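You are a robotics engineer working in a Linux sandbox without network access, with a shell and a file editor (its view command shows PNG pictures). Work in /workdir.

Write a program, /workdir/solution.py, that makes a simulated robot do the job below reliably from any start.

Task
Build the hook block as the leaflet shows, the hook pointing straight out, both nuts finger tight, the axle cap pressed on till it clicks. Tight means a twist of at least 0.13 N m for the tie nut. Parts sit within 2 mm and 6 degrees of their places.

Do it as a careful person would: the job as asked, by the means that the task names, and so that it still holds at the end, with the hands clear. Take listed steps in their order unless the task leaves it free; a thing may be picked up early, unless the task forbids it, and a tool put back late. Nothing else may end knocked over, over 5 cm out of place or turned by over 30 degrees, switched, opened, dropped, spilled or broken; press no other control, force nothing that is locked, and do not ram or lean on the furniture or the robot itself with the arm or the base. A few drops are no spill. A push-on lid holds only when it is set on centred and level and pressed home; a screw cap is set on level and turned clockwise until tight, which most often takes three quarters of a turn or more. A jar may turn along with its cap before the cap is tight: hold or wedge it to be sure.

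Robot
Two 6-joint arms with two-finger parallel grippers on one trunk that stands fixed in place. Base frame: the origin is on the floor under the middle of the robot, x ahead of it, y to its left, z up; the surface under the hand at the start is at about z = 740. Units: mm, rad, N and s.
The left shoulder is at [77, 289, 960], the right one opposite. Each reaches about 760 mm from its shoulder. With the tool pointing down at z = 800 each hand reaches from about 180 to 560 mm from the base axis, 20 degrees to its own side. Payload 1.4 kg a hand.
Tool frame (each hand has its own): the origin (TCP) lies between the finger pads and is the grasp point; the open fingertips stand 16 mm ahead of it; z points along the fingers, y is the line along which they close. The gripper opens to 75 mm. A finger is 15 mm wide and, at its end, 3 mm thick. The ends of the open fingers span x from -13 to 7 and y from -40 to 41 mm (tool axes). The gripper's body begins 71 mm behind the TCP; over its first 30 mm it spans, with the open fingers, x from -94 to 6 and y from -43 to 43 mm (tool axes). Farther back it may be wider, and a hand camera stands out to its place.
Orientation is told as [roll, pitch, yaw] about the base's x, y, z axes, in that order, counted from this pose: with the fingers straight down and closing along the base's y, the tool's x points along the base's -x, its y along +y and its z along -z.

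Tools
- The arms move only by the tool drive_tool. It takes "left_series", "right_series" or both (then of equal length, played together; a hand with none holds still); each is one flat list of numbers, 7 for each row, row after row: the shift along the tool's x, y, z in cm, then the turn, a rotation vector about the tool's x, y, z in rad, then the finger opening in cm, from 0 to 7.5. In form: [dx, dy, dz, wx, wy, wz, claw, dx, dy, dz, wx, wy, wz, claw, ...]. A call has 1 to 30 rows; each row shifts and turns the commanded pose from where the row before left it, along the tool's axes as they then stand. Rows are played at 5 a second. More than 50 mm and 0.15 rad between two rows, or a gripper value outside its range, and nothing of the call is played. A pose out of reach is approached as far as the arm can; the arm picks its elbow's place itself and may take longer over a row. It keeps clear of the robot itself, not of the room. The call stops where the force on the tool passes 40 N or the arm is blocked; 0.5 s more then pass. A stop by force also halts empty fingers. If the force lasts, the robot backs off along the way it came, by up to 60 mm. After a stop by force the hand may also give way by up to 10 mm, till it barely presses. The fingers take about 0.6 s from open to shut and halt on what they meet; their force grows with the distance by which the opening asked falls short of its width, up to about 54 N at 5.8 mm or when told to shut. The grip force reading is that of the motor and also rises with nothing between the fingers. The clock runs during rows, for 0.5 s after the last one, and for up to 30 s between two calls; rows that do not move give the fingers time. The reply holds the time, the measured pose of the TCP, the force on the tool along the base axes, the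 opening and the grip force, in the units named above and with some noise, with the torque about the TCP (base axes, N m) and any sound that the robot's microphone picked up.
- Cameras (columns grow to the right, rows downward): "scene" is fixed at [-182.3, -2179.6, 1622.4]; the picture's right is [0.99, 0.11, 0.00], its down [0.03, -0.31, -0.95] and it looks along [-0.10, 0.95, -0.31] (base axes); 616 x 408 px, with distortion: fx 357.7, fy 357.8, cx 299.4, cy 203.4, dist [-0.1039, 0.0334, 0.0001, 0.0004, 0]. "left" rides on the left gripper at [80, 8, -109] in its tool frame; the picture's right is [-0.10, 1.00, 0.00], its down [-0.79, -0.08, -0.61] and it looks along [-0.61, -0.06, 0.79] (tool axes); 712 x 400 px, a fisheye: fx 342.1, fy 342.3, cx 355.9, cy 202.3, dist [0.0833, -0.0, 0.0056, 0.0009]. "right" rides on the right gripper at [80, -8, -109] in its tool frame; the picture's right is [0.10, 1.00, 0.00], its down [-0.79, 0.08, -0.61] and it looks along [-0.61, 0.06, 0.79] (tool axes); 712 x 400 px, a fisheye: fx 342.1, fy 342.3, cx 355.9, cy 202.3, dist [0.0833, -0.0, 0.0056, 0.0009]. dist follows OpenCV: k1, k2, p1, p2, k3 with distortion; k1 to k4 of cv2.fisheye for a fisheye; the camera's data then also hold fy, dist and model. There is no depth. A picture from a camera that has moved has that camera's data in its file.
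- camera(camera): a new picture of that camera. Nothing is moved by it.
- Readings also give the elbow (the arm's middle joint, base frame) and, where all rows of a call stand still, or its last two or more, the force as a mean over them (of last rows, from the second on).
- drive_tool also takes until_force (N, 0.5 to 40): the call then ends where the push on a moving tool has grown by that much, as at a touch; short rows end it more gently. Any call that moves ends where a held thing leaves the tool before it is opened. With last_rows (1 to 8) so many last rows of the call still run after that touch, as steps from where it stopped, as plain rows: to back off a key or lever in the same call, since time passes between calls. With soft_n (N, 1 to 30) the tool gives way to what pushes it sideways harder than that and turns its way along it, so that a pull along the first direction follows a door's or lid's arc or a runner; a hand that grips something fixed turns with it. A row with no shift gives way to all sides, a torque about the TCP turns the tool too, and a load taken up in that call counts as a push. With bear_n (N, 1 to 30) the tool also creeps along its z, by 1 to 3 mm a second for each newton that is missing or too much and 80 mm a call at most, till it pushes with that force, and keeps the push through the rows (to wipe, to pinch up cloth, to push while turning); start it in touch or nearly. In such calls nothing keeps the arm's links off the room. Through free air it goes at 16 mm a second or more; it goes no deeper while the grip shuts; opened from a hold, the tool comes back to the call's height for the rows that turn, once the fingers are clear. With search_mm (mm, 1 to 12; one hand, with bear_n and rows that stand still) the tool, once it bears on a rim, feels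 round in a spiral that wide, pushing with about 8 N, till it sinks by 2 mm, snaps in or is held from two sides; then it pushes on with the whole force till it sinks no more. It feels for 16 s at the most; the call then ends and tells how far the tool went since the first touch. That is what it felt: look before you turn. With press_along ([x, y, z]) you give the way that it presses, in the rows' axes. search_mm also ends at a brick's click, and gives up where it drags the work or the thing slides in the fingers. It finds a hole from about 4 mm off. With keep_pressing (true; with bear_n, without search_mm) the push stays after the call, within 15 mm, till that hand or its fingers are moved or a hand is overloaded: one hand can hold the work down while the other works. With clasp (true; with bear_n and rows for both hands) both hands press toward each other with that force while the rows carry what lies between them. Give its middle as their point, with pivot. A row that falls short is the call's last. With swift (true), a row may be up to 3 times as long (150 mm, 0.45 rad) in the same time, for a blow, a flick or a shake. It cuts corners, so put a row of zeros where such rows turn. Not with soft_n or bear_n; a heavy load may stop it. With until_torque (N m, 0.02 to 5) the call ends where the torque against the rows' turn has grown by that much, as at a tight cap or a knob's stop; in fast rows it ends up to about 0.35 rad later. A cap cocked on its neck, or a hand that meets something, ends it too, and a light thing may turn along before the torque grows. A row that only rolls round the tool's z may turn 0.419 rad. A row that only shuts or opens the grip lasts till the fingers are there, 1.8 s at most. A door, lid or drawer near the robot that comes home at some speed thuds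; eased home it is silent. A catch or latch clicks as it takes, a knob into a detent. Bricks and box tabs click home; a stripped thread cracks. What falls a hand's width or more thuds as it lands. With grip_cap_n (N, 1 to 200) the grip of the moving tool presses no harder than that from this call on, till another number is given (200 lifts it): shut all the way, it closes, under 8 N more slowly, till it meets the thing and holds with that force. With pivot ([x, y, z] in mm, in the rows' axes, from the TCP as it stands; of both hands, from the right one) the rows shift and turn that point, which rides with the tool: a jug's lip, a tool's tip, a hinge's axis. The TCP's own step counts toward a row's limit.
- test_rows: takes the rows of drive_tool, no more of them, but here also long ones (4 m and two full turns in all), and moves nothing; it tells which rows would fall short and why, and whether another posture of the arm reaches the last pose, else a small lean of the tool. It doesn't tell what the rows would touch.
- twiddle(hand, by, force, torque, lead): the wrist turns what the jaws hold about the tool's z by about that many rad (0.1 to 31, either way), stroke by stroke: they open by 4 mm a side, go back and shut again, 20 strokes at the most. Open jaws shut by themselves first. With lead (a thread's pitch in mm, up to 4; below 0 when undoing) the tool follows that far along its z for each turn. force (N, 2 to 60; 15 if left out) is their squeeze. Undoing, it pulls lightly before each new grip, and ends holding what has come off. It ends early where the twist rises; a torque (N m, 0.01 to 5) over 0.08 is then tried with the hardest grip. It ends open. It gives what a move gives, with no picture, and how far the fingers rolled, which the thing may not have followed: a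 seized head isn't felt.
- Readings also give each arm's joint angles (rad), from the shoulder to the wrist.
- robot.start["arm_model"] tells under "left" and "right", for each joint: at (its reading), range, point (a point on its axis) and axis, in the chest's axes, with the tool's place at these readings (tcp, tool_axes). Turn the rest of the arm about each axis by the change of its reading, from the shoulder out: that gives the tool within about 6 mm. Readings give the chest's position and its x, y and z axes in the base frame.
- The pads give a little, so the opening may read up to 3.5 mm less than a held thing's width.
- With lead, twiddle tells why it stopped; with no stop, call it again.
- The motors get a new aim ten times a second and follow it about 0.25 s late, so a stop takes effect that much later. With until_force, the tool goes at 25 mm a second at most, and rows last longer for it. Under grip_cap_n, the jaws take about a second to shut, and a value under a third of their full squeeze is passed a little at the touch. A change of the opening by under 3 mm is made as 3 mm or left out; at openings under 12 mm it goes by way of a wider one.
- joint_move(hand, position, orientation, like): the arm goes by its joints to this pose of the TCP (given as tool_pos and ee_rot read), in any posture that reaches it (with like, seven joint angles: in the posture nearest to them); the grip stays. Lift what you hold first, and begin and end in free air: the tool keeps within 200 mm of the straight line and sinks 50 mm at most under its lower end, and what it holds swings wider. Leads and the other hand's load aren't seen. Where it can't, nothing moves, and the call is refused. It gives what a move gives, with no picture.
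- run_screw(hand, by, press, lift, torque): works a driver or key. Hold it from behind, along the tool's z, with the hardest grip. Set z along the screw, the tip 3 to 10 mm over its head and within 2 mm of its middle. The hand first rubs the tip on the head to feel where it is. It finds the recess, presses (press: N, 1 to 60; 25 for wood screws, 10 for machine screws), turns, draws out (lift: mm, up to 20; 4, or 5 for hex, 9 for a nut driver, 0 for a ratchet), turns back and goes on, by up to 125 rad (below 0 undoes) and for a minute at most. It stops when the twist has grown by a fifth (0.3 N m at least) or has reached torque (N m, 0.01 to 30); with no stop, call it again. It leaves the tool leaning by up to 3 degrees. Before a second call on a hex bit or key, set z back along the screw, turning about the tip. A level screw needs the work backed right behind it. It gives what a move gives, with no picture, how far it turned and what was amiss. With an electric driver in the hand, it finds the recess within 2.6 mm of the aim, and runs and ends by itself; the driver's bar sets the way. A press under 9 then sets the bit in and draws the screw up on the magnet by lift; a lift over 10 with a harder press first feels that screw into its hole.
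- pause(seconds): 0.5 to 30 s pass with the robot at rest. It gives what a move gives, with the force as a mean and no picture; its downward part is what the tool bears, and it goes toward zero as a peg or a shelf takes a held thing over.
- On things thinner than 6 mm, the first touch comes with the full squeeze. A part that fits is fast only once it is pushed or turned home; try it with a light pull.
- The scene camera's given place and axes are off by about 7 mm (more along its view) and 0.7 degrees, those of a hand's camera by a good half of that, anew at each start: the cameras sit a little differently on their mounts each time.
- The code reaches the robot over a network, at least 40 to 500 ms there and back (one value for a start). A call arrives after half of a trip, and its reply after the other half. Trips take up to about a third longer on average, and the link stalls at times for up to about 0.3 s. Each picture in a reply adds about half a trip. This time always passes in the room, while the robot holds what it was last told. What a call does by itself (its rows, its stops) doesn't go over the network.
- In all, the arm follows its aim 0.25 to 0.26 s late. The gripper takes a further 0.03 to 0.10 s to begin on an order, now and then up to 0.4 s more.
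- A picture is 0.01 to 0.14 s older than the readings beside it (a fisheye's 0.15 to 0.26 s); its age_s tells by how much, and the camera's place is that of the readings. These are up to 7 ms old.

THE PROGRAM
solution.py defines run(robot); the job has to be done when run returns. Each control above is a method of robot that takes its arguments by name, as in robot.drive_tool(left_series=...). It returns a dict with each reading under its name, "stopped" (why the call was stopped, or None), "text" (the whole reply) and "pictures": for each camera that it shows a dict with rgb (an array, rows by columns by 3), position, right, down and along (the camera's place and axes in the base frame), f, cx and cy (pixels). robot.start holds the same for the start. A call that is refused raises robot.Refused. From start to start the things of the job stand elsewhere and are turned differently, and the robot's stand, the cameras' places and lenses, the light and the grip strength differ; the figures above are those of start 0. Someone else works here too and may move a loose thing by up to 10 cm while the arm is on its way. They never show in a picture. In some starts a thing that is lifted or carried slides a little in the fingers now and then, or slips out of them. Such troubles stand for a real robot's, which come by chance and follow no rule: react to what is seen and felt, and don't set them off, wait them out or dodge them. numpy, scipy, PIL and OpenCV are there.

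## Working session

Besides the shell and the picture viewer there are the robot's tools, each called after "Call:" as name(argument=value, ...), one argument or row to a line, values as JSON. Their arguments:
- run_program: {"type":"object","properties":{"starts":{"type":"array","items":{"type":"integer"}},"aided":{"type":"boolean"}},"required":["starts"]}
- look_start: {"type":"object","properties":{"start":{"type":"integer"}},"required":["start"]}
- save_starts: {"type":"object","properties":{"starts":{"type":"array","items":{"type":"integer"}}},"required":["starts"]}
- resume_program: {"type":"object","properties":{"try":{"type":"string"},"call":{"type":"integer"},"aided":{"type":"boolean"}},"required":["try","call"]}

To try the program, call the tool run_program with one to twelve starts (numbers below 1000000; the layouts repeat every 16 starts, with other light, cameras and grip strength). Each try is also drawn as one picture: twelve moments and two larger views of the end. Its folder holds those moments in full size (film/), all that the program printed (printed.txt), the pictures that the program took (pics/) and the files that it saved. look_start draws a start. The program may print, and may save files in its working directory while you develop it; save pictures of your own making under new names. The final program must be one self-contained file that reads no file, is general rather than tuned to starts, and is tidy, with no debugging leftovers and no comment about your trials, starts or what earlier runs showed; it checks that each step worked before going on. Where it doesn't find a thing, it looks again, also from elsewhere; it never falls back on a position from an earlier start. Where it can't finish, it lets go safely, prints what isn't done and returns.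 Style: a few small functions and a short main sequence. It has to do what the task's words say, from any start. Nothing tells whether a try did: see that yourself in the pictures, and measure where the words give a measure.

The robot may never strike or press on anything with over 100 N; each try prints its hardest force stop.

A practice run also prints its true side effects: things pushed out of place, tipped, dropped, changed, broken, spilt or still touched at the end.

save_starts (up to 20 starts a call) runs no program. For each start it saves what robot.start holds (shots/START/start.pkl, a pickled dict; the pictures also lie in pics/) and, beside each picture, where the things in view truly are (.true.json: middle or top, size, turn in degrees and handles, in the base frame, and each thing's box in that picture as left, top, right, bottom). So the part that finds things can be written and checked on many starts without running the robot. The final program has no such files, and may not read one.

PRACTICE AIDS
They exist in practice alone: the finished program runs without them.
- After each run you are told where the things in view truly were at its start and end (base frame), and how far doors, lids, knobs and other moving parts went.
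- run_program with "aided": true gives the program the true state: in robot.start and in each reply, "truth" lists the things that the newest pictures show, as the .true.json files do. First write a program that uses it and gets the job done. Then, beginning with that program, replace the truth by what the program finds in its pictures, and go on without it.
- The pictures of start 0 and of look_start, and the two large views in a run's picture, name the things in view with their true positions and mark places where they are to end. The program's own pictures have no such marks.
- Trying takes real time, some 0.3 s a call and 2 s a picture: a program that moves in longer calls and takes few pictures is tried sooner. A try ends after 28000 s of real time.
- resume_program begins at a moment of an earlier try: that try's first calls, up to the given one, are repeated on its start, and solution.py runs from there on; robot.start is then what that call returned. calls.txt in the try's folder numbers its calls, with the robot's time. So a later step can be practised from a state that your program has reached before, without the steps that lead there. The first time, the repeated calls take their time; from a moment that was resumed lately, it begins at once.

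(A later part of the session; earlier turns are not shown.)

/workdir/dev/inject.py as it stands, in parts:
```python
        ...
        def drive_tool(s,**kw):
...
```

```bash
cd /workdir && cat src/f_parts.py && cat dev/sub.py && cat dev/mk.sh && cat dev/final.sh
```

```text
# ---------------------------------------------------------------- parts
# A part's frame has its origin at the lowest point of its axis, as it sits in the block.

HOOK = np.array([(0, -25, 6), (0, -32, 6), (-1.4, -42, 6), (-7.7, -51.5, 6.2), (-14.6, -59.6, 6.7), (-18.6, -68.1, 7.1),
                 (-18.6, -75.8, 7.3), (-15.1, -83.4, 7.3), (-8.7, -88.8, 6.9), (-.2, -90.8, 6.6), (8.6, -88.6, 6.3),
                 (15.4, -82.7, 5.9), (18.4, -74.1, 4.8), (18.1, -63.8, 3.6)])
CHEEK_HOLES = (HOOK_HOLE, 7.05), (STUDS[0], 6.5), (AXLE, 8.5), (STUDS[1], 6.5)


def flip(height):
    return pose((0, 0, height), (np.pi, 0, 0))


def from_either_end(outline, height):
    """The outline of a part whose ends are alike, from that of its upper end."""
    def seen(eye):
        T = np.eye(4) if eye[2] > height / 2 else flip(height)
        points = outline(carry(T, eye))
        return np.hstack([carry(T, points[:, :3]), points[:, 3:6] @ T[:3, :3].T, points[:, 6:]])
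    return seen


def ring_outline(radius, bore, height, cue):
    def outline(eye):
        top, bottom = (circle(0, 0, z, radius, cue, int(20 + 1.2 * radius)) for z in (height - .5, .5))
        near = facing(top, eye)
        top[near, 6:] = ANY
        hole = circle(0, 0, height - .3, bore, DARK, 28 * bool(bore))
        side = [top[near], bottom[near], flanks(0, 0, 1, height - 1, radius, eye, cue)]
        return np.vstack(side + [top[~near], hole] * int(eye[2] - height > .12 * norm(eye)))
    return from_either_end(outline, height)


def washer_outline(eye):
    """From afar a washer is told by its blue; close by, where the hand shades it, by any edge."""
    close = norm(eye) < 162
    rim, hole = circle(0, 0, 2.8, 19, (0, 0, not close), 48), circle(0, 0, 2.8, 8.45, (0, 0, close - 1), 24)
    near, far = facing(rim, eye), ~facing(hole, eye)
    if close:
        return np.vstack([rim, hole, lowered(rim[near], 2.6), lowered(hole[far], 2.6)])
    return np.vstack([rim[~near], hole[~far], lowered(rim[near], .8), lowered(hole[far], 1.3)])


def sheave_outline(eye):
    top, bottom = (circle(0, 0, z, 41.8, DARK, 72) for z in (15.5, .5))
    top[facing(top, eye), 6:] = ANY
    return np.vstack([top, bottom[facing(bottom, eye)], circle(0, 0, 15.7, 12.5, ANY, 32)])


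def nut_outline(eye):
    corners = circle(0, 0, 11.5, 10.9, count=6)[:, :3]
    top = np.vstack([line(a, b, ANY, 2) for a, b in zip(corners, np.roll(corners, -1, 0))])
    near, hole = top[facing(top, eye)], circle(0, 0, 11.7, 6.3, ANY if norm(eye) < 162 else DARK, 24)
    if eye[2] < .6 * norm(eye):
        ridges = [line(corner, corner - (0, 0, 11), ANY, 1.5) for corner in corners if corner @ unit(eye * (1, 1, 0)) > -5]
        return np.vstack([lowered(near, 11), *ridges, *([top, hole] if eye[2] > .25 * norm(eye) else [near])])
    return np.vstack([top, hole] + [lowered(near, 11)] * int(norm(eye) < 162))


def crosshead_outline(eye):
    middle, half = np.array([0, 0, 28]), np.array([15.55, 21.4, 19.9])
    normals = np.vstack([np.eye(3), -np.eye(3)])
    lit = normals @ (eye - middle) > abs(normals) @ half
    parts = []
    for first, second in itertools.combinations(range(6), 2):
        centre, along = middle + (normals[first] + normals[second]) * half, np.cross(*normals[[first, second]]) * half
        if along.any() and (lit[first] or lit[second]):
            parts.append(line(centre - along * .9, centre + along * .9))
    parts += [circle(0, 0, z, 6.85, LIGHT, 24) for z, seen in ((54.7, lit[2]), (1.3, lit[5])) if seen]
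    hook = np.vstack([np.linspace(a, b, 3, False) for a, b in zip(HOOK, HOOK[1:])])
    spine = np.c_[hook[:, :2], np.full(len(hook), 28)]
    along = unit(np.gradient(spine, axis=0))
    aside = unit(np.cross(along, eye - spine)) * hook[:, 2:]
    return np.vstack(parts + [edge_points(spine + side * aside, side * along, (.3, -1.5, 0)) for side in (1, -1)])


def cheek_outline(eye):
    return np.vstack([slab(27, 94, 13, 7.5, 1, (.6, 0, -1), eye),
                      *(circle(0, y, 7.6, radius, DARK, 24) for y, radius in CHEEK_HOLES)])


def ring(radius, z):
    return circle(0, 0, z, radius, count=12)[:, :3]


def grip(z, tilt=0., x=0., y=0., yaw=0.):
    """The tool's pose on a part, with the lowest spot of the fingertips at this place."""
    lowest = -1.4 + 5.4 * np.clip(tilt / .3, -1, 1)
    return hand_pose(x, y, z, yaw, tilt) @ pose((-lowest, 0, -TIP))


def end_grip(roll, yaw):
    """A grip on the two end faces of the crosshead, rolled about the hook's shank."""
    return pose((0, 0, 28), (0, roll, 0)) @ grip(8, yaw=yaw)


def either_end(turns, height):
    return np.concatenate([turns, turns @ flip(height)])


def lying(height, turn=(0, 0, 0), anchor=(0, 0, 0)):
    """How a part lies: turned so, with a point of it at this height."""
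    return pose((0, 0, height), turn) @ pose(-np.array(anchor))


def hook_ways(*ways):
    return [lying(height, Rotation.from_euler('yx', (roll, dip)).as_matrix(), (0, 0, 28)) for height, roll, dip in ways]


TILTS = (0, .2, .4, .6, .75, .92, -.25, -.5, -.65)
ACROSS = np.pi / 2, -np.pi / 2
ROUND = np.array([spin(k * np.pi / 12) for k in range(24)])


@dataclasses.dataclass
class Look:
    """How a part shows on the table."""
    spot: tuple  # the colour and the bounds on the half width of its patch, and the point in the middle of that
    marks: list  # colours, with the points that show them
    ways: list = (np.eye(4),)  # the ways it lies, before a turn about the upright
    wobble: float = .004       # by how much it may lean otherwise than its ways
    odds: float = 1.

    def doubt(self):
        """How far a first guess at its pose may be off."""
        return spread(self.wobble, .2, 6, .3 + 20 * self.wobble)

    def and_leaning(self, *ways):
        """This look, and that of the part when it has come to lie on something."""
        colour, least, most, middle = self.spot
        return [self, Look((colour, least * .6, most, middle), self.marks, ways, .15, .9)]

    def and_lying(self, radius, height, turn=0.):
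        """This look of a round part, and that of the part when it has fallen over."""
        colour, way = self.spot[0], lying(radius, (0, np.pi / 2, 0), (0, 0, height / 2)) @ spin(turn)
        along = np.linspace((3 - height / 2, 0, 2 * radius), (height / 2 - 3, 0, 2 * radius), 8)
        around = circle(0, 0, 0, 1, count=12)[:, :3] * (height / 2 + 13, radius + 11, 0) + (0, 0, radius)
        marks = [(colour, carry(inv(way), along)), (other_than(colour), carry(inv(way), around))]
        return [self, Look((colour, 3, 20, carry(inv(way), (0, 0, 1.6 * radius))), marks, [way], odds=.9)]


def other_than(colour):
    return lambda *tint: ~colour(*tint)


@dataclasses.dataclass(eq=False)
class Kind:
    """A kind of part."""
    name: str
    count: int
    bodies: list      # its solids
    outline: object
    looks: list       # its usual look, and that after a fall if it differs
    grips: dict       # for each of the fingers' openings on it, the tool's poses
    force: float
    alike: np.ndarray  # the turns that leave it the same
    sway: float = .01  # by how much it may swing in the fingers
    play: float = .3   # by how much it may creep sideways in them
    spare: float = 14.  # how much wider than the part the fingers open
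    holds: np.ndarray = None  # the poses, relative to its own, at which it can be taken
    stands: list = (np.eye(4),)  # the ways in which it may be set down
    rough: list = ()  # openings and grips that only serve to move it to a better place

    def __post_init__(self):
        pairs = [(width, grip) for width, grips in self.grips.items() for grip in grips]
        self.exact = np.arange(len(pairs) + len(self.rough)) < len(pairs)
        self.widths, self.grips = map(np.array, zip(*pairs, *self.rough))
        self.holds = self.alike if self.holds is None else self.holds
        self.top = self.bodies[0][0][2, 3] + self.bodies[0][4]

    def solids(self, T):
        return [(T @ body[0], *body[1:]) for body in self.bodies]

    def turned(self, way):
        """All the different turns about the upright of a way to lie."""
        return ROUND[:24 // len(self.alike) if way[2, 2] == 1 else 24] @ way


def toppling(name, radius, height, outline, looks, grips, force, alike, rough=()):
    """A kind of round part of which there are two. One that has fallen over is turned and stood up in steps."""
    way = looks[1].ways[0]
    rough = [*rough, *((width, inv(way) @ grip(z, tilt, yaw=yaw)) for width, yaw in ((2 * radius, 0), (height, np.pi / 2))
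                       for z, tilt in ((0, 0), (0, .4), (0, .75), (5, 0)))]
    return Kind(name, 2, [post(0, 0, 0, radius, height)], outline, looks, grips, force, alike,
                holds=either_end(alike, height), stands=[np.eye(4), way], rough=rough)


WASHER = Kind('washer', 3, [post(0, 0, 0, 19, 3)], washer_outline,
              [Look((white, 11, 26, (0, 0, 3)),
                    [(white, ring(11.5, 3)), (white, ring(16.5, 3)), (other_than(white), ring(24, 3))],
                    [lying(0), lying(16), lying(5, (.25, 0, 0)), lying(10, (.55, 0, 0))], .15)],
              {38: [grip(z, tilt) for z in (0, -4) for tilt in TILTS]}, 50, ROUND, .05)
BUSH = toppling('bush', 12, 16, ring_outline(11.8, 8.45, 16, ANY),
                Look((bronze, 7, 22, (0, 0, 8)), [(bronze, ring(10, 16)), (bronze, ring(9, 7))]).and_lying(12, 16),
                {24: [grip(0, tilt) for tilt in TILTS]}, 40, ROUND)
SHEAVE = Kind('sheave', 2, [post(0, 0, 0, 42, 16)], sheave_outline,
              Look((grey, 35, 56, (0, 0, 12)), [(grey, ring(37, 16)), (grey, ring(24, 16))])
              .and_leaning(lying(16), lying(6, (.14, 0, 0)), lying(12, (.3, 0, 0))),
              {32.5: [grip(9, tilt, -4 * np.clip(tilt / .3, -1, 1), y) for y in (25, -25) for tilt in (0, .2, .4, .55, -.2)]},
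              60, ROUND, sway=.08, play=4, spare=9)
SPACER = toppling('spacer', 10, 42, ring_outline(9.9, 6.4, 42, ANY),
                  Look((grey, 6, 19, (0, 0, 42)), [(grey, ring(8.3, 42)), (dark, ring(2, 42))]).and_lying(10, 42),
                  {20: [grip(22, tilt) for tilt in TILTS]}, 40, ROUND)
HOOK_RESTS = hook_ways((28.6, 0, .25), (18, 1.57, -.15), (18, -1.57, -.15), (36.5, 0, 0))
HOOK_OVER = pose((0, 0, 56), (0, np.pi, 0))
CROSSHEAD = Kind('crosshead', 1, [(pose((0, 0, 7.5)), 16, 22, 1, 41), post(0, 0, 0, 7, 56),
                                  (pose((0, -36, 22)), 6, 15, 1, 12), post(0, -73, 21, 25, 14)], crosshead_outline,
                 Look((scarlet, 13, 36, (0, -68, 28)),
                      [(scarlet, np.c_[HOOK[4:, :2], [28] * 10]), *((dark, ring(12, z) * (1, 1.4, 1)) for z in (17, 39))],
                      HOOK_RESTS, .15)
                 .and_leaning(HOOK_RESTS[0] @ HOOK_OVER,
                              *hook_ways(*((30 + 20 * dip, k * np.pi / 4, dip) for k in range(8) for dip in (-.1, .35)))),
                 {32: [grip(26, tilt, y=y, yaw=yaw) for yaw, y in zip(ACROSS, (-16, -11)) for tilt in (0, .2, .4, .6, -.25)],
                  44: [end_grip(side * roll, yaw) for yaw in (0, np.pi) for side in (1, -1) for roll in (.8, 1.57, 2.35)]},
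                 60, ROUND[:1], .2, 1.2, stands=HOOK_RESTS[:3])
CHEEK = Kind('drilled cheek', 1, [(pose(), 27, 94, 12, 8)], cheek_outline,
             Look((yellow, 18, 40, (0, 0, 8)),
                  [(yellow, rectangle(20, 84, 8, 8, ANY, 20)[:, :3]), (dark, np.array([(0, y, 8) for y, _ in CHEEK_HOLES]))],
                  [lying(0), lying(16)])
             .and_leaning(*(lying(10, side * np.array(turn)) for side in (1, -1) for turn in ((.1, 0, 0), (0, .35, 0)))),
             {54: [grip(0, tilt, yaw=yaw) for yaw in ACROSS for tilt in (0, .2, .4)]}, 60, ROUND[:1], sway=.05, spare=20,
             holds=np.array([pose((0, 0, -18 * abs(roll)), (0, roll, 0)) for roll in np.linspace(-.3, .3, 9)]),
             rough=[*((54, grip(0, tilt, yaw=yaw)) for yaw in ACROSS for tilt in (.6, .75)),
                    *((21, grip(2, tilt, x, AXLE, yaw)) for x in (16, -16) for yaw in ACROSS for tilt in (0, .3))])
NUT = toppling('nut', 11, 12, from_either_end(nut_outline, 12),
               Look((grey, 6, 17, (0, 0, 12)), [(grey, ring(8, 12))]).and_lying(9.5, 12, np.pi / 2),
               {19: [grip(0, tilt) for tilt in TILTS]}, 25, ROUND[::4], [(22, grip(0, tilt, yaw=np.pi / 2)) for tilt in (.92, -.65)])
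CAP = Kind('axle cap', 1, [post(0, 0, 0, 13, 13)], ring_outline(12.8, 0, 12.5, DARK),
           [Look((charcoal, 8, 21, (0, 0, 12)), [(charcoal, ring(9, 13)), (charcoal, ring(3, 13))])],
           {26: [grip(0, tilt) for tilt in TILTS]}, 25, ROUND)
HOOK_END = dataclasses.replace(CROSSHEAD, grips={49: [grip(20, tilt, -1.3, -73, yaw) for yaw in ACROSS for tilt in TILTS]})
KINDS = WASHER, BUSH, SHEAVE, SPACER, CROSSHEAD, CHEEK, NUT, CAP


@dataclasses.dataclass(eq=False)
class Part:
    """A part that has been seen: where it is, how well it matched, in which view and with which look."""
    kind: Kind
    T: np.ndarray
    score: float = 0.
    view: View = None
    look: Look = None

    def __post_init__(self):
        self.look = self.look or self.kind.looks[-1 if abs(self.T[2, 2]) < .5 else 0]

    def solids(self):
        return self.kind.solids(self.T)

    def middle(self):
        return carry(self.T, self.look.spot[3])

    def sunken(self):
        """Whether it would have to lie within the jig's plate."""
        T, half_width, _, _, height = self.solids()[0]
        x, y, z = carry(T, (0, 0, height / 2))
        return z - min(half_width, height / 2) < 5 and distance_to(JIG_SOLIDS[0], (x, y, 4)) < 0

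    def same_as(self, other):
        return self.kind is other.kind and norm(self.middle() - other.middle()) < .6 * self.kind.widths[0] + 4


def sub(f,a,b):
    f='/workdir/src/'+f+'.py' if '/' not in f else f
    s=open(f).read(); assert s.count(a)==1,(f,a,s.count(a)); open(f,'w').write(s.replace(a,b))
def between(f,a,z,b):
    f='/workdir/src/'+f+'.py' if '/' not in f else f
    s=open(f).read(); i=s.index(a); j=s.index(z,i) if z else len(s); open(f,'w').write(s[:i]+b+s[j:])
#!/bin/sh
# mk.sh "dev/xN.py more.py" [run step]
cd /workdir; cat src/[a-y]_*.py dev/devlib.py $1 > solution.py
if [ -n "$2" ]; then echo "RESUME=('$2',$3)" >> solution.py; grep "CHECKPOINT $3 " runs/$2/trace.txt; else echo "RESUME=None" >> solution.py; fi
python3 -m py_compile solution.py
#!/bin/sh
cd /workdir; python3 - <<'P'
import glob
open('solution.py','w').write('\n\n\n'.join(open(f).read().strip('\n') for f in sorted(glob.glob('src/[a-z]_*.py')))+'\n')
P
python3 -m py_compile solution.py; wc solution.py; grep -n -E "open\(|pickle|truth|import os|/workdir" solution.py; python3 -m pyflakes solution.py 2>/dev/null; awk 'length>130' solution.py | wc -l
[ctx9] SIM RUNS ELSEWHERE IN PARALLEL: batch time ~ same for 2 or 12 starts (notight 25 min, full 85 min); limit = 3.x GB local memory.
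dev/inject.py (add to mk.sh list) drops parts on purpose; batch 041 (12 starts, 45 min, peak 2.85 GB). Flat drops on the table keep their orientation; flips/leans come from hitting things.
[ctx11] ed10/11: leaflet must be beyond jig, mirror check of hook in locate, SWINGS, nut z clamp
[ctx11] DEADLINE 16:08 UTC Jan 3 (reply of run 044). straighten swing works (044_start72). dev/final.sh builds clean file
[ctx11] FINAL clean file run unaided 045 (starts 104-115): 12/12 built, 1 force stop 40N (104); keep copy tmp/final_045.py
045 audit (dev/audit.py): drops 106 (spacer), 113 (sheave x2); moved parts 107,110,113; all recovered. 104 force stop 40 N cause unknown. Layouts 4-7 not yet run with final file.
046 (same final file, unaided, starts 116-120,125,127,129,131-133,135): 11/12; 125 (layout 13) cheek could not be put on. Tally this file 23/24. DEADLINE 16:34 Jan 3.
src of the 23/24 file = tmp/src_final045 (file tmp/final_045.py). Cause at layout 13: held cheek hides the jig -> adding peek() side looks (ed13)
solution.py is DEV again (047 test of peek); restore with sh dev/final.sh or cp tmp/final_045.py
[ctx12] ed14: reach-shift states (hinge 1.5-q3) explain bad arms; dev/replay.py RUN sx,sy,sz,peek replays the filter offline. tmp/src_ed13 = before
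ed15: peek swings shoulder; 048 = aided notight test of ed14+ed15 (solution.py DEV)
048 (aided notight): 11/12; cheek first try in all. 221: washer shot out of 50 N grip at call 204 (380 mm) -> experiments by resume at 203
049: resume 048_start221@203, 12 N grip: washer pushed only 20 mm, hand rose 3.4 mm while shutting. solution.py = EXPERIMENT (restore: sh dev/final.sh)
```

```bash
cd /workdir && ls -t dev tmp | head -40; ls runs/050*; cat runs/050*/printed.txt | head -40; cat src/d_arm.py 2>/dev/null | head -5; ls src; grep -n "def jaws" -A22 src/*.py; grep -n "def press" -A14 src/*.py; grep -n "def holds" -A8 src/*.py
```

```text
tmp:
w.py
a.png
d16.py
ed15.py
ed14.py
src_ed13
d15.py
kinlib.py
d14.py
d13.py
d12.py
kin_047_start141_left.pkl
kin_047_start149_right.pkl
kin_047_start149_left.pkl
kin_047_start142_right.pkl
kin_047_start142_left.pkl
kin_047_start147_right.pkl
kin_047_start147_left.pkl
kin_047_start145_right.pkl
kin_047_start145_left.pkl
d11.py
kin_047_start140_left.pkl
kin_047_start157_right.pkl
kin_047_start77_right.pkl
d10.py
d9.py
kin_047_start141_right.pkl
d8.py
d7.py
ed13.py
src_final045
b.png
d6.py
final_045.py
ed12.py
ed11.py
d5.py
ed10.py
d4.py
calls.txt
film
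film.png
pics
printed.txt
solution.py
[550.7, 408.7, 759.5] [-0.054, -0.443, 0.564]
    [([553.0, 406.0, 741.0], 0)]
rest [550.7, 408.7, 759.5] [-0.054, -0.443, 0.564] [-4.6, -1.3, 6.6] 51.9 0.0 None 
press3 [550.7, 408.8, 759.5] [-0.054, -0.443, 0.564] [-4.7, -0.9, 6.7] 51.9 0.4 None time: 418.0 left_tool_pos: [550.7, 408.8, 759.5] left_ee_rot: [-0.054, -0.443, 0.564] left_ft_force: [-4.7, -0.9, 6.7] left_mean force: [-4.12, -0.81, 6.42] lef
press3 [550.7, 408.8, 759.4] [-0.052, -0.443, 0.564] [-3.5, -0.5, 6.9] 51.9 0.1 None time: 419.8 left_tool_pos: [550.7, 408.8, 759.4] left_ee_rot: [-0.052, -0.443, 0.564] left_ft_force: [-3.5, -0.5, 6.9] left_mean force: [-3.15, -0.68, 6.8] left
press6 [550.5, 408.6, 759.2] [-0.052, -0.443, 0.562] [-1.4, -0.2, 9.0] 51.9 0.0 None time: 421.7 left_tool_pos: [550.5, 408.6, 759.2] left_ee_rot: [-0.052, -0.443, 0.562] left_ft_force: [-1.4, -0.2, 9.0] left_mean force: [-3.05, -0.68, 9.0] left
    [([553.0, 406.0, 741.0], 0)]
shut [552.0, 408.2, 758.9] [-0.053, -0.449, 0.56] [-1.1, 0.0, 9.3] 36.0 16.3 None 
    [([557.0, 408.0, 742.0], 0)]
lift [549.6, 408.4, 782.0] [-0.056, -0.443, 0.562] [0.4, -0.8, -2.0] 36.0 16.9 None 
    [([555.0, 406.0, 762.0], 0)]
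# ---------------------------------------------------------------- arms

DOWN = pose(turn=np.diag([-1., 1, -1]))
JOINTS = [0, 1, 3, 4, 5, 6]
TIP = 16.0
a_geometry.py
b_outlines.py
c_view.py
d_arm.py
e_survey.py
f_parts.py
g_finding.py
h_plan.py
i_bench.py
j_handling.py
k_fastening.py
y_steps.py
z_main.py
src/d_arm.py:188:    def jaws(self, opening, force=None):
src/d_arm.py-189-        self.opening = opening
src/d_arm.py-190-        self.drive([], rest=3 if force else 2, **({'grip_cap_n': force} if force else {}))
src/d_arm.py-191-
src/d_arm.py-192-    def press(self, force, rest=6, **options):
src/d_arm.py-193-        """Creeps straight down till it bears on something with this force."""
src/d_arm.py-194-        return self.drive([], rest=rest, bear_n=force, press_along=(-self.tool()[2, :3]).tolist(), **options)
src/d_arm.py-195-
src/d_arm.py-196-    def holds(self):
src/d_arm.py-197-        return self.kind is not None and -5 < self.width - self.span < 4
src/d_arm.py-198-
src/d_arm.py-199-    def load(self):
src/d_arm.py-200-        """The pose of the part in the fingers."""
src/d_arm.py-201-        return self.tool() @ self.held
src/d_arm.py-202-
src/d_arm.py-203-    def gauge(self, level):
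src/d_arm.py-204-        """Corrects the held part's distance from the camera, knowing that it rests on this level."""
src/d_arm.py-205-        T = self.load()
src/d_arm.py-206-        sight = unit(T[:3, 3] - (self.tool() @ self.mount)[:3, 3])
src/d_arm.py-207-        shift = sight * sight[2] / (sight[2] ** 2 + .08) * np.clip(level - T[2, 3], -6, 6)
src/d_arm.py-208-        self.held = self.taken = inv(self.tool()) @ pose(shift) @ T
src/d_arm.py-209-
src/d_arm.py-210-    def heading(self, place):
src/d_arm.py:192:    def press(self, force, rest=6, **options):
src/d_arm.py-193-        """Creeps straight down till it bears on something with this force."""
src/d_arm.py-194-        return self.drive([], rest=rest, bear_n=force, press_along=(-self.tool()[2, :3]).tolist(), **options)
src/d_arm.py-195-
src/d_arm.py-196-    def holds(self):
src/d_arm.py-197-        return self.kind is not None and -5 < self.width - self.span < 4
src/d_arm.py-198-
src/d_arm.py-199-    def load(self):
src/d_arm.py-200-        """The pose of the part in the fingers."""
src/d_arm.py-201-        return self.tool() @ self.held
src/d_arm.py-202-
src/d_arm.py-203-    def gauge(self, level):
src/d_arm.py-204-        """Corrects the held part's distance from the camera, knowing that it rests on this level."""
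src/d_arm.py-205-        T = self.load()
src/d_arm.py-206-        sight = unit(T[:3, 3] - (self.tool() @ self.mount)[:3, 3])
src/d_arm.py:196:    def holds(self):
src/d_arm.py-197-        return self.kind is not None and -5 < self.width - self.span < 4
src/d_arm.py-198-
src/d_arm.py-199-    def load(self):
src/d_arm.py-200-        """The pose of the part in the fingers."""
src/d_arm.py-201-        return self.tool() @ self.held
src/d_arm.py-202-
src/d_arm.py-203-    def gauge(self, level):
src/d_arm.py-204-        """Corrects the held part's distance from the camera, knowing that it rests on this level."""
--
src/h_plan.py:83:    def holds(self, part):
src/h_plan.py-84-        """Whether a part sits as deep and as level as it should; nuts and the cap are only set on."""
src/h_plan.py-85-        slack = 3 if self.kind in (NUT, CAP) else 1
src/h_plan.py-86-        return part.T[2, 3] < self.z + 1.7 * slack and norm(part.T[:2, 2]) < .06 * slack
src/h_plan.py-87-
src/h_plan.py-88-    def releases(self):
src/h_plan.py-89-        """The poses at which the part can be let go, and a cost for how far it then slides."""
src/h_plan.py-90-        heights = np.unique(np.maximum(self.mouth - np.array([7, 15, 28, 42, 70]), self.z))
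src/h_plan.py-91-        poses = np.concatenate([raised(self.pose(), z - self.z) @ self.kind.alike for z in heights])
```

```bash
cd /workdir && cat runs/050*/solution.py; cat runs/049*/solution.py; cat runs/049*/printed.txt | cut -c1-250; sed -n 195,210p runs/048_start221/calls.txt | cut -c1-300; sed -n 130,192p src/d_arm.py
```

```text
def run(robot):
    def go(tag,rows,**k):
        r=robot.drive_tool(left_series=[float(v) for row in rows for v in row],**k)
        print(tag,r['left_tool_pos'],r['left_ee_rot'],r['left_ft_force'],r['left_gripper_width'],r['left_finger_force'],str(r['stopped'])[:60],r['text'][:160].replace('\n',' ') if 'bear_n' in k else '')
    def see():
        p=robot.camera(camera='left'); print('   ',[(t['centre'],t['tilt']) for t in p.get('truth',[]) if 'sheave washer' in t['name'] and t['centre'][1]>200])
    O=[0]*6+[5.2]; Z=[0]*7; D=[.41,0,.912]
    print(robot.start['left_tool_pos'],robot.start['left_ee_rot']); see()
    go('rest',[O]*4)
    go('press3',[O]*6,bear_n=3,press_along=D)
    go('press3',[O]*6,bear_n=3,press_along=D)
    go('press6',[O]*6,bear_n=6,press_along=D); see()
    go('shut',[Z]*3,grip_cap_n=20); see()
    go('lift',[[-.41,0,-.91,0,0,0,0]]*3+[Z]*2); see()
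FORCES=[12,20,30,40,50]
def run(robot):
    def go(tag,rows,**k):
        r=robot.drive_tool(left_series=[float(v) for row in rows for v in row],**k)
        print(tag,r['left_tool_pos'],r['left_ee_rot'],r['left_ft_force'],r['left_gripper_width'],r['left_finger_force'],str(r['stopped'])[:60])
        p=robot.camera(camera='left'); print('   ',[(t['centre'],t['tilt']) for t in p.get('truth',[]) if 'sheave washer' in t['name'] and t['centre'][1]>200])
    Z=[0]*7
    print(robot.start['left_tool_pos'],robot.start['left_ee_rot'])
    for f in FORCES: go(f,[Z]*3,grip_cap_n=f)
    go('lift',[[-.41,0,-.91,0,0,0,0]]*3+[Z]*2)
[550.7, 408.7, 759.5] [-0.054, -0.443, 0.564]
12 [556.4, 411.0, 762.9] [-0.056, -0.473, 0.566] [-0.7, -0.6, 2.2] 15.3 0.0 stopped in row 3 (left hand): the held thing left the tool; 
    [([571.0, 416.0, 741.0], 0)]
20 [556.5, 410.6, 763.0] [-0.052, -0.471, 0.564] [-3.9, -0.9, 1.9] 0.0 7.1 None
    [([573.0, 415.0, 741.0], 0)]
30 [556.5, 410.5, 762.9] [-0.052, -0.471, 0.564] [-2.9, -1.4, 2.1] 0.0 7.1 None
    [([573.0, 415.0, 742.0], 0)]
40 [556.5, 410.6, 762.9] [-0.052, -0.471, 0.564] [-2.6, -0.5, 1.7] 0.0 7.2 None
    [([573.0, 415.0, 742.0], 0)]
50 [556.5, 410.6, 762.9] [-0.052, -0.471, 0.564] [-3.8, -0.2, 1.8] 0.0 7.1 None
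    [([573.0, 415.0, 742.0], 0)]
lift [553.3, 411.2, 789.1] [-0.049, -0.464, 0.562] [0.9, 0.1, -2.5] 0.0 7.0 None
    [([573.0, 415.0, 741.0], 0)]
195 403.1 s drive_tool
196 404.5 s drive_tool
197 404.7 s camera
198 406.4 s drive_tool
199 407.9 s drive_tool
200 409.3 s drive_tool
201 410.8 s drive_tool
202 412.6 s drive_tool
203 414.5 s drive_tool
204 416.3 s drive_tool
205 417.7 s drive_tool
206 420.7 s drive_tool
207 422.6 s drive_tool
208 426.5 s drive_tool
209 426.6 s camera
210 431.2 s drive_tool
        for piece in pieces:
            view.hide(carry(tool, piece))
        view.free = cv2.erode(view.free, np.ones((7, 7), np.uint8), borderValue=0)
        return view

    def drive(self, goals, pace=32, rest=2, **options):
        """Drives through these poses, given as they would be read. Returns whether it stopped early."""
        rows, at = [], self.reading
        for goal in goals:
            shift, turn = (inv(at) @ goal)[:3, 3], rotvec(inv(at) @ goal)
            count = int(max(norm(shift), norm(turn) * 280) / pace) + 1
            rows += [[*(shift @ pose(turn=turn * k / count)[:3, :3] / count / 10), *(turn / count)] for k in range(count)]
            at = goal
        rows += [[0] * 6] * rest
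        for first in range(0, len(rows), 30):
            series = [float(value) for row in rows[first:first + 30] for value in (*row, self.opening / 10)]
            self.take(self.robot.drive_tool(**{self.side + '_series': series}, **options))
            if self.reply['stopped'] or 'out of reach' in self.reply['text']:
                return True
        return False

    def as_read(self, T):
        return self.chain(self.solve(T)[0])[0]

    def go(self, T, within=.6):
        """Goes to a true pose. Each approach ends downwards, so the joints' friction acts as in a further descent."""
        goal = self.as_read(T)
        for share in 1, .8, .5, .5:
            aim = nudged(self.reading, share * gap(self.reading, goal))
            if self.drive([raised(aim, 6), aim], 10):
                raise Trouble('the arm was stopped')
            if norm(gap(self.reading, goal) * (100, 100, 100, 1, 1, .5)) < within:
                break

    def shift(self, by, pace=8, **options):
        """Shifts the tool from where it was last sent."""
        return self.drive([self.as_read(pose(by) @ self.tool())], pace, **options)

    def outside(self, T):
        """A pose moved ahead as far as the fingertips need to pass the robot's base on their way up or down."""
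        tips = [carry(frame, [(x, y, TIP) for x in (-7, 7) for y in (-41, 41)]) for frame in (inv(self.base) @ T, self.as_read(T))]
        return pose((max(0, BEAM[1] + 10 - np.min(tips, (0, 1))[0]), 0, 0)) @ T

    def lift(self, height):
        low = self.outside(raised(self.tool(), 30))
        self.drive(self.as_read([low, raised(low, height - 30)]), 11)

    def rise(self):
        """Lifts the hand clear of the studs."""
        self.lift(max(30, STUD_TOP + TIP + 20 - self.tool()[2, 3]))

    def stir(self, radius, depth):
        """Goes down in small circles, so that a chamfer finds its hole before the push grows."""
        share = np.linspace(0, 1, 29)[1:]
        angle, wide = share * 8 * np.pi, radius * np.minimum(1, 7 * np.minimum(share, 1 - share))
        shifts = np.c_[wide * np.cos(angle), wide * np.sin(angle), -depth * share]
        return self.drive([pose(by) @ self.reading for by in shifts])

    def jaws(self, opening, force=None):
        self.opening = opening
        self.drive([], rest=3 if force else 2, **({'grip_cap_n': force} if force else {}))

    def press(self, force, rest=6, **options):
```

```bash
cd /workdir && cat > solution.py <<'E'
def run(robot):
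    def go(tag,rows,**k):
        r=robot.drive_tool(left_series=[float(v) for row in rows for v in row],**k)
        print(tag,r['left_tool_pos'],r['left_ee_rot'],r['left_ft_force'],r['left_gripper_width'],r['left_finger_force'],str(r['stopped'])[:60])
    def see():
        p=robot.camera(camera='left'); print('   ',[(t['centre'],t['tilt']) for t in p.get('truth',[]) if 'sheave washer' in t['name'] and t['centre'][1]>200])
    O=[0]*6+[5.2]; Z=[0]*7; D=[.41,0,.912]
    print(robot.start['left_tool_pos'],robot.start['left_ee_rot']); see()
    go('press6',[O]*6,bear_n=6,press_along=D); see()
    go('shut',[Z]*3,grip_cap_n=20); see()
    go('tight',[Z]*3,grip_cap_n=50); see()
    go('lift',[[-.41,0,-.91,0,0,0,0]]*3+[Z]*2); see()
E
```

```text
(no output)
```

Call:
resume_program(
  try="048_start221",
  call=203,
  aided=true,
)

```text
start 221: the program ran to its end; ended at 425 s after 9 calls; force stops 0; side effects: none; picture: runs/051_start221/film.png
truly, at the start (base frame, mm): sheave washer middle [553.0, 406.0, 741.0], turned 179.0 degrees; sheave bush middle [498.0, 373.0, 748.0], turned -154.0 degrees; rope sheave middle [393.0, 155.0, 748.0], turned -91.0 degrees; sheave washer middle [368.0, 158.0, 757.0], turned -130.0 degrees; sheave bush middle [419.0, 390.0, 748.0], turned 128.0 degrees; rope sheave middle [322.0, 333.0, 748.0], turned 57.0 degrees; sheave washer middle [584.0, -154.0, 741.0], turned 121.0 degrees; spacer tube middle [565.0, 53.0, 761.0], turned 105.0 degrees; spacer tube middle [358.0, 14.0, 761.0], turned 157.0 degrees; crosshead with hook middle [412.0, -426.0, 759.0], turned 98.0 degrees; drilled cheek middle [590.0, -336.0, 760.0], turned -74.0 degrees; tie nut middle [335.0, -465.0, 746.0], turned -70.0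 degrees; tie nut middle [294.0, -47.0, 746.0], turned -77.0 degrees; axle cap middle [310.0, -152.0, 746.0], turned 104.0 degrees; studded cheek middle [465.0, -29.0, 786.0], turned -90.0 degrees; hook rest middle [450.0, -290.0, 748.0], turned -90.0 degrees
truly, at the end (base frame, mm): sheave washer middle [573.0, 419.0, 741.0], turned 132.0 degrees; sheave bush middle [498.0, 373.0, 748.0], turned -154.0 degrees; rope sheave middle [465.0, -4.0, 767.0], turned -122.0 degrees; rope sheave middle [322.0, 333.0, 748.0], turned 57.0 degrees; sheave washer middle [584.0, -154.0, 741.0], turned 121.0 degrees; spacer tube middle [565.0, 53.0, 761.0], turned 105.0 degrees; spacer tube middle [358.0, 14.0, 761.0], turned 157.0 degrees; crosshead with hook middle [412.0, -426.0, 759.0], turned 98.0 degrees; drilled cheek middle [590.0, -336.0, 760.0], turned -74.0 degrees; tie nut middle [335.0, -465.0, 746.0], turned -70.0 degrees; tie nut middle [294.0, -47.0, 746.0], turned -77.0 degrees; axle cap middle [310.0, -152.0, 746.0], turned 104.0 degrees; long washer rest middle [550.0, 240.0, 748.0], turned -90.0 degrees; hook rest middle [450.0, -290.0, 748.0], turned -90.0 degrees; studded cheek middle [465.0, -29.0, 786.0], turned -90.0 degrees; cheek rest middle [590.0, -336.0, 748.0], turned -74.0 degrees
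[550.7, 408.7, 759.5] [-0.054, -0.443, 0.564]
    [([553.0, 406.0, 741.0], 0)]
press6 [550.4, 408.6, 758.8] [-0.052, -0.443, 0.564] [-4.7, -0.8, 9.9] 51.9 0.1 None
    [([553.0, 406.0, 741.0], 0)]
shut [555.8, 409.1, 760.3] [-0.057, -0.466, 0.564] [-4.2, -0.6, 7.3] 0.0 41.0 None
    [([573.0, 419.0, 742.0], 0)]
tight [555.9, 409.1, 760.3] [-0.057, -0.466, 0.564] [-4.5, -1.3, 7.5] 0.0 41.0 None
    [([573.0, 419.0, 742.0], 0)]
lift [549.7, 408.1, 781.8] [-0.049, -0.447, 0.56] [-0.2, -0.2, -2.7] 0.0 40.6 None
    [([573.0, 419.0, 741.0], 0)]
```

```bash
cd /workdir && ls runs/051_start221/pics runs/050_start221/pics; python3 - <<'E'
import cv2,glob,numpy as np
fs=sorted(glob.glob('runs/051_start221/pics/*left*.png'))[:3]+sorted(glob.glob('runs/050_start221/pics/*left*.png'))[1:4]
print(fs)
ims=[cv2.resize(cv2.imread(f)[100:330,206:506],None,fx=2,fy=2,interpolation=cv2.INTER_CUBIC) for f in fs]
cv2.imwrite('tmp/a.png',np.vstack([np.hstack(ims[:3]),np.hstack(ims[3:6])]))
E
```

```text
runs/050_start221/pics:
239_left.json
239_left.png
244_left.json
244_left.png
246_left.json
246_left.png
248_left.json
248_left.png

runs/051_start221/pics:
239_left.json
239_left.png
241_left.json
241_left.png
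243_left.json
243_left.png
245_left.json
245_left.png
247_left.json
247_left.png
['runs/051_start221/pics/239_left.png', 'runs/051_start221/pics/241_left.png', 'runs/051_start221/pics/243_left.png', 'runs/050_start221/pics/244_left.png', 'runs/050_start221/pics/246_left.png', 'runs/050_start221/pics/248_left.png']
```

View /workdir/tmp/a.png

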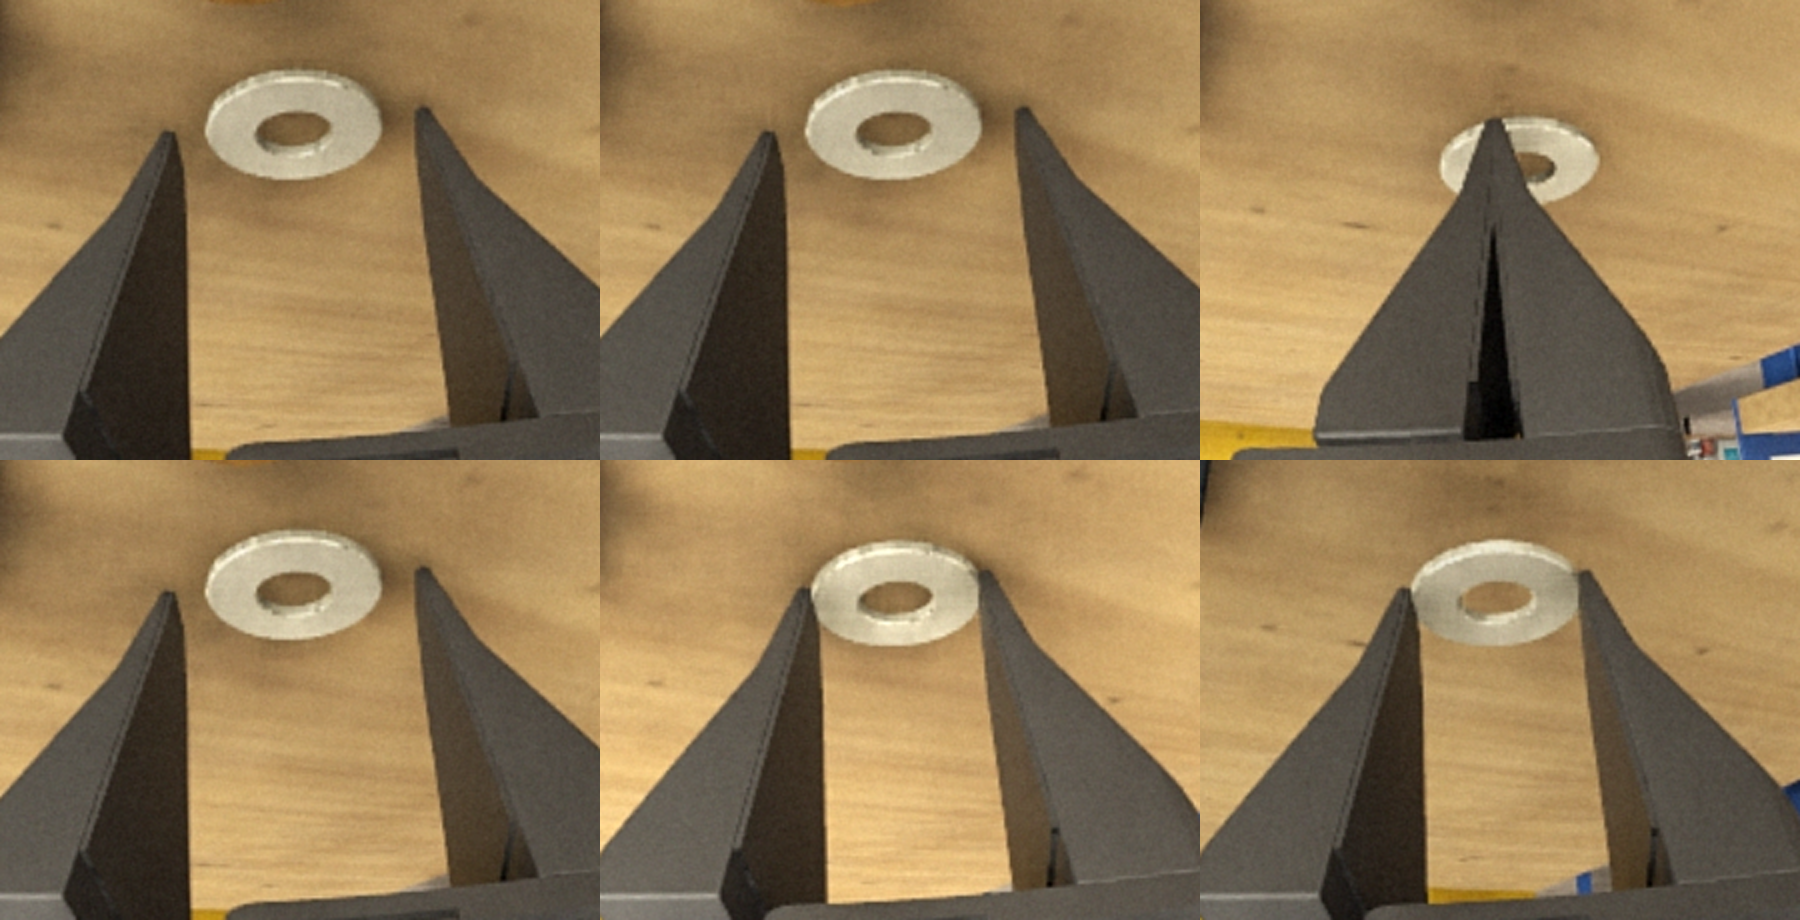

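```bash
cd /workdir && cat > solution.py <<'E'
def run(robot):
    def go(tag,rows,**k):
        r=robot.drive_tool(left_series=[float(v) for row in rows for v in row],**k)
        print(tag,r['left_tool_pos'],r['left_ee_rot'],r['left_ft_force'],r['left_gripper_width'],r['left_finger_force'],str(r['stopped'])[:60])
    def see():
        p=robot.camera(camera='left'); print('   ',[(t['centre'],t['tilt']) for t in p.get('truth',[]) if 'sheave washer' in t['name'] and t['centre'][1]>200])
    O=[0]*6+[5.2]; Z=[0]*7; D=[.41,0,.912]
    print(robot.start['left_tool_pos'],robot.start['left_ee_rot']); see()
    go('rest',[O]*4)
    go('press3',[O]*6,bear_n=3,press_along=D)
    go('press3',[O]*6,bear_n=3,press_along=D)
    go('press6',[O]*6,bear_n=6,press_along=D); see()
    go('shut',[Z]*3,grip_cap_n=20); see()
    go('lift',[[-.41,0,-.91,0,0,0,0]]*1+[Z]*2); see()
    go('tight',[Z]*3,grip_cap_n=35); see()
    go('tight',[Z]*3,grip_cap_n=50); see()
    go('lift',[[-.41,0,-.91,0,0,0,0]]*3+[Z]*2); see()
E
```

```text
(no output)
```

Call:
resume_program(
  try="048_start221",
  call=203,
  aided=true,
)

```text
start 221: the program ran to its end; ended at 433 s after 16 calls; force stops 0; side effects: none; picture: runs/052_start221/film.png
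truly, at the start (base frame, mm): sheave washer middle [553.0, 406.0, 741.0], turned 179.0 degrees; sheave bush middle [498.0, 373.0, 748.0], turned -154.0 degrees; rope sheave middle [393.0, 155.0, 748.0], turned -91.0 degrees; sheave washer middle [368.0, 158.0, 757.0], turned -130.0 degrees; sheave bush middle [419.0, 390.0, 748.0], turned 128.0 degrees; rope sheave middle [322.0, 333.0, 748.0], turned 57.0 degrees; sheave washer middle [584.0, -154.0, 741.0], turned 121.0 degrees; spacer tube middle [565.0, 53.0, 761.0], turned 105.0 degrees; spacer tube middle [358.0, 14.0, 761.0], turned 157.0 degrees; crosshead with hook middle [412.0, -426.0, 759.0], turned 98.0 degrees; drilled cheek middle [590.0, -336.0, 760.0], turned -74.0 degrees; tie nut middle [335.0, -465.0, 746.0], turned -70.0 degrees; tie nut middle [294.0, -47.0, 746.0], turned -77.0 degrees; axle cap middle [310.0, -152.0, 746.0], turned 104.0 degrees; studded cheek middle [465.0, -29.0, 786.0], turned -90.0 degrees; hook rest middle [450.0, -290.0, 748.0], turned -90.0 degrees
truly, at the end (base frame, mm): sheave washer middle [576.0, 411.0, 741.0], turned 137.0 degrees; sheave bush middle [498.0, 373.0, 748.0], turned -154.0 degrees; rope sheave middle [465.0, -4.0, 767.0], turned -122.0 degrees; rope sheave middle [322.0, 333.0, 748.0], turned 57.0 degrees; sheave washer middle [584.0, -154.0, 741.0], turned 121.0 degrees; spacer tube middle [565.0, 53.0, 761.0], turned 105.0 degrees; spacer tube middle [358.0, 14.0, 761.0], turned 157.0 degrees; crosshead with hook middle [412.0, -426.0, 759.0], turned 98.0 degrees; drilled cheek middle [590.0, -336.0, 760.0], turned -74.0 degrees; tie nut middle [335.0, -465.0, 746.0], turned -70.0 degrees; tie nut middle [294.0, -47.0, 746.0], turned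 -77.0 degrees; axle cap middle [310.0, -152.0, 746.0], turned 104.0 degrees; long washer rest middle [550.0, 240.0, 748.0], turned -90.0 degrees; hook rest middle [450.0, -290.0, 748.0], turned -90.0 degrees; studded cheek middle [465.0, -29.0, 786.0], turned -90.0 degrees; cheek rest middle [590.0, -336.0, 748.0], turned -74.0 degrees
[550.7, 408.7, 759.5] [-0.054, -0.443, 0.564]
    [([553.0, 406.0, 741.0], 0)]
rest [550.7, 408.7, 759.5] [-0.054, -0.443, 0.564] [-4.6, -1.3, 6.6] 51.9 0.0 None
press3 [550.7, 408.8, 759.5] [-0.054, -0.443, 0.564] [-4.7, -0.9, 6.7] 51.9 0.4 None
press3 [550.7, 408.8, 759.4] [-0.052, -0.443, 0.564] [-3.5, -0.5, 6.9] 51.9 0.1 None
press6 [550.5, 408.6, 759.2] [-0.052, -0.443, 0.562] [-1.4, -0.2, 9.0] 51.9 0.0 None
    [([553.0, 406.0, 741.0], 0)]
shut [555.8, 409.7, 760.2] [-0.056, -0.466, 0.564] [0.6, 0.1, 9.0] 0.0 43.2 None
    [([577.0, 412.0, 742.0], 2)]
lift [551.3, 409.4, 763.9] [-0.05, -0.45, 0.562] [3.9, 0.0, -1.6] 0.0 43.3 None
    [([576.0, 411.0, 741.0], 0)]
tight [551.3, 409.4, 763.9] [-0.05, -0.45, 0.562] [3.2, 0.7, -1.6] 0.0 43.1 None
    [([576.0, 411.0, 741.0], 0)]
tight [551.3, 409.4, 763.9] [-0.05, -0.45, 0.562] [3.0, 0.1, -1.8] 0.0 43.3 None
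    [([576.0, 411.0, 741.0], 0)]
lift [549.4, 410.1, 791.8] [-0.051, -0.447, 0.564] [1.1, -0.4, -2.2] 0.0 43.5 None
    [([576.0, 411.0, 741.0], 0)]
```

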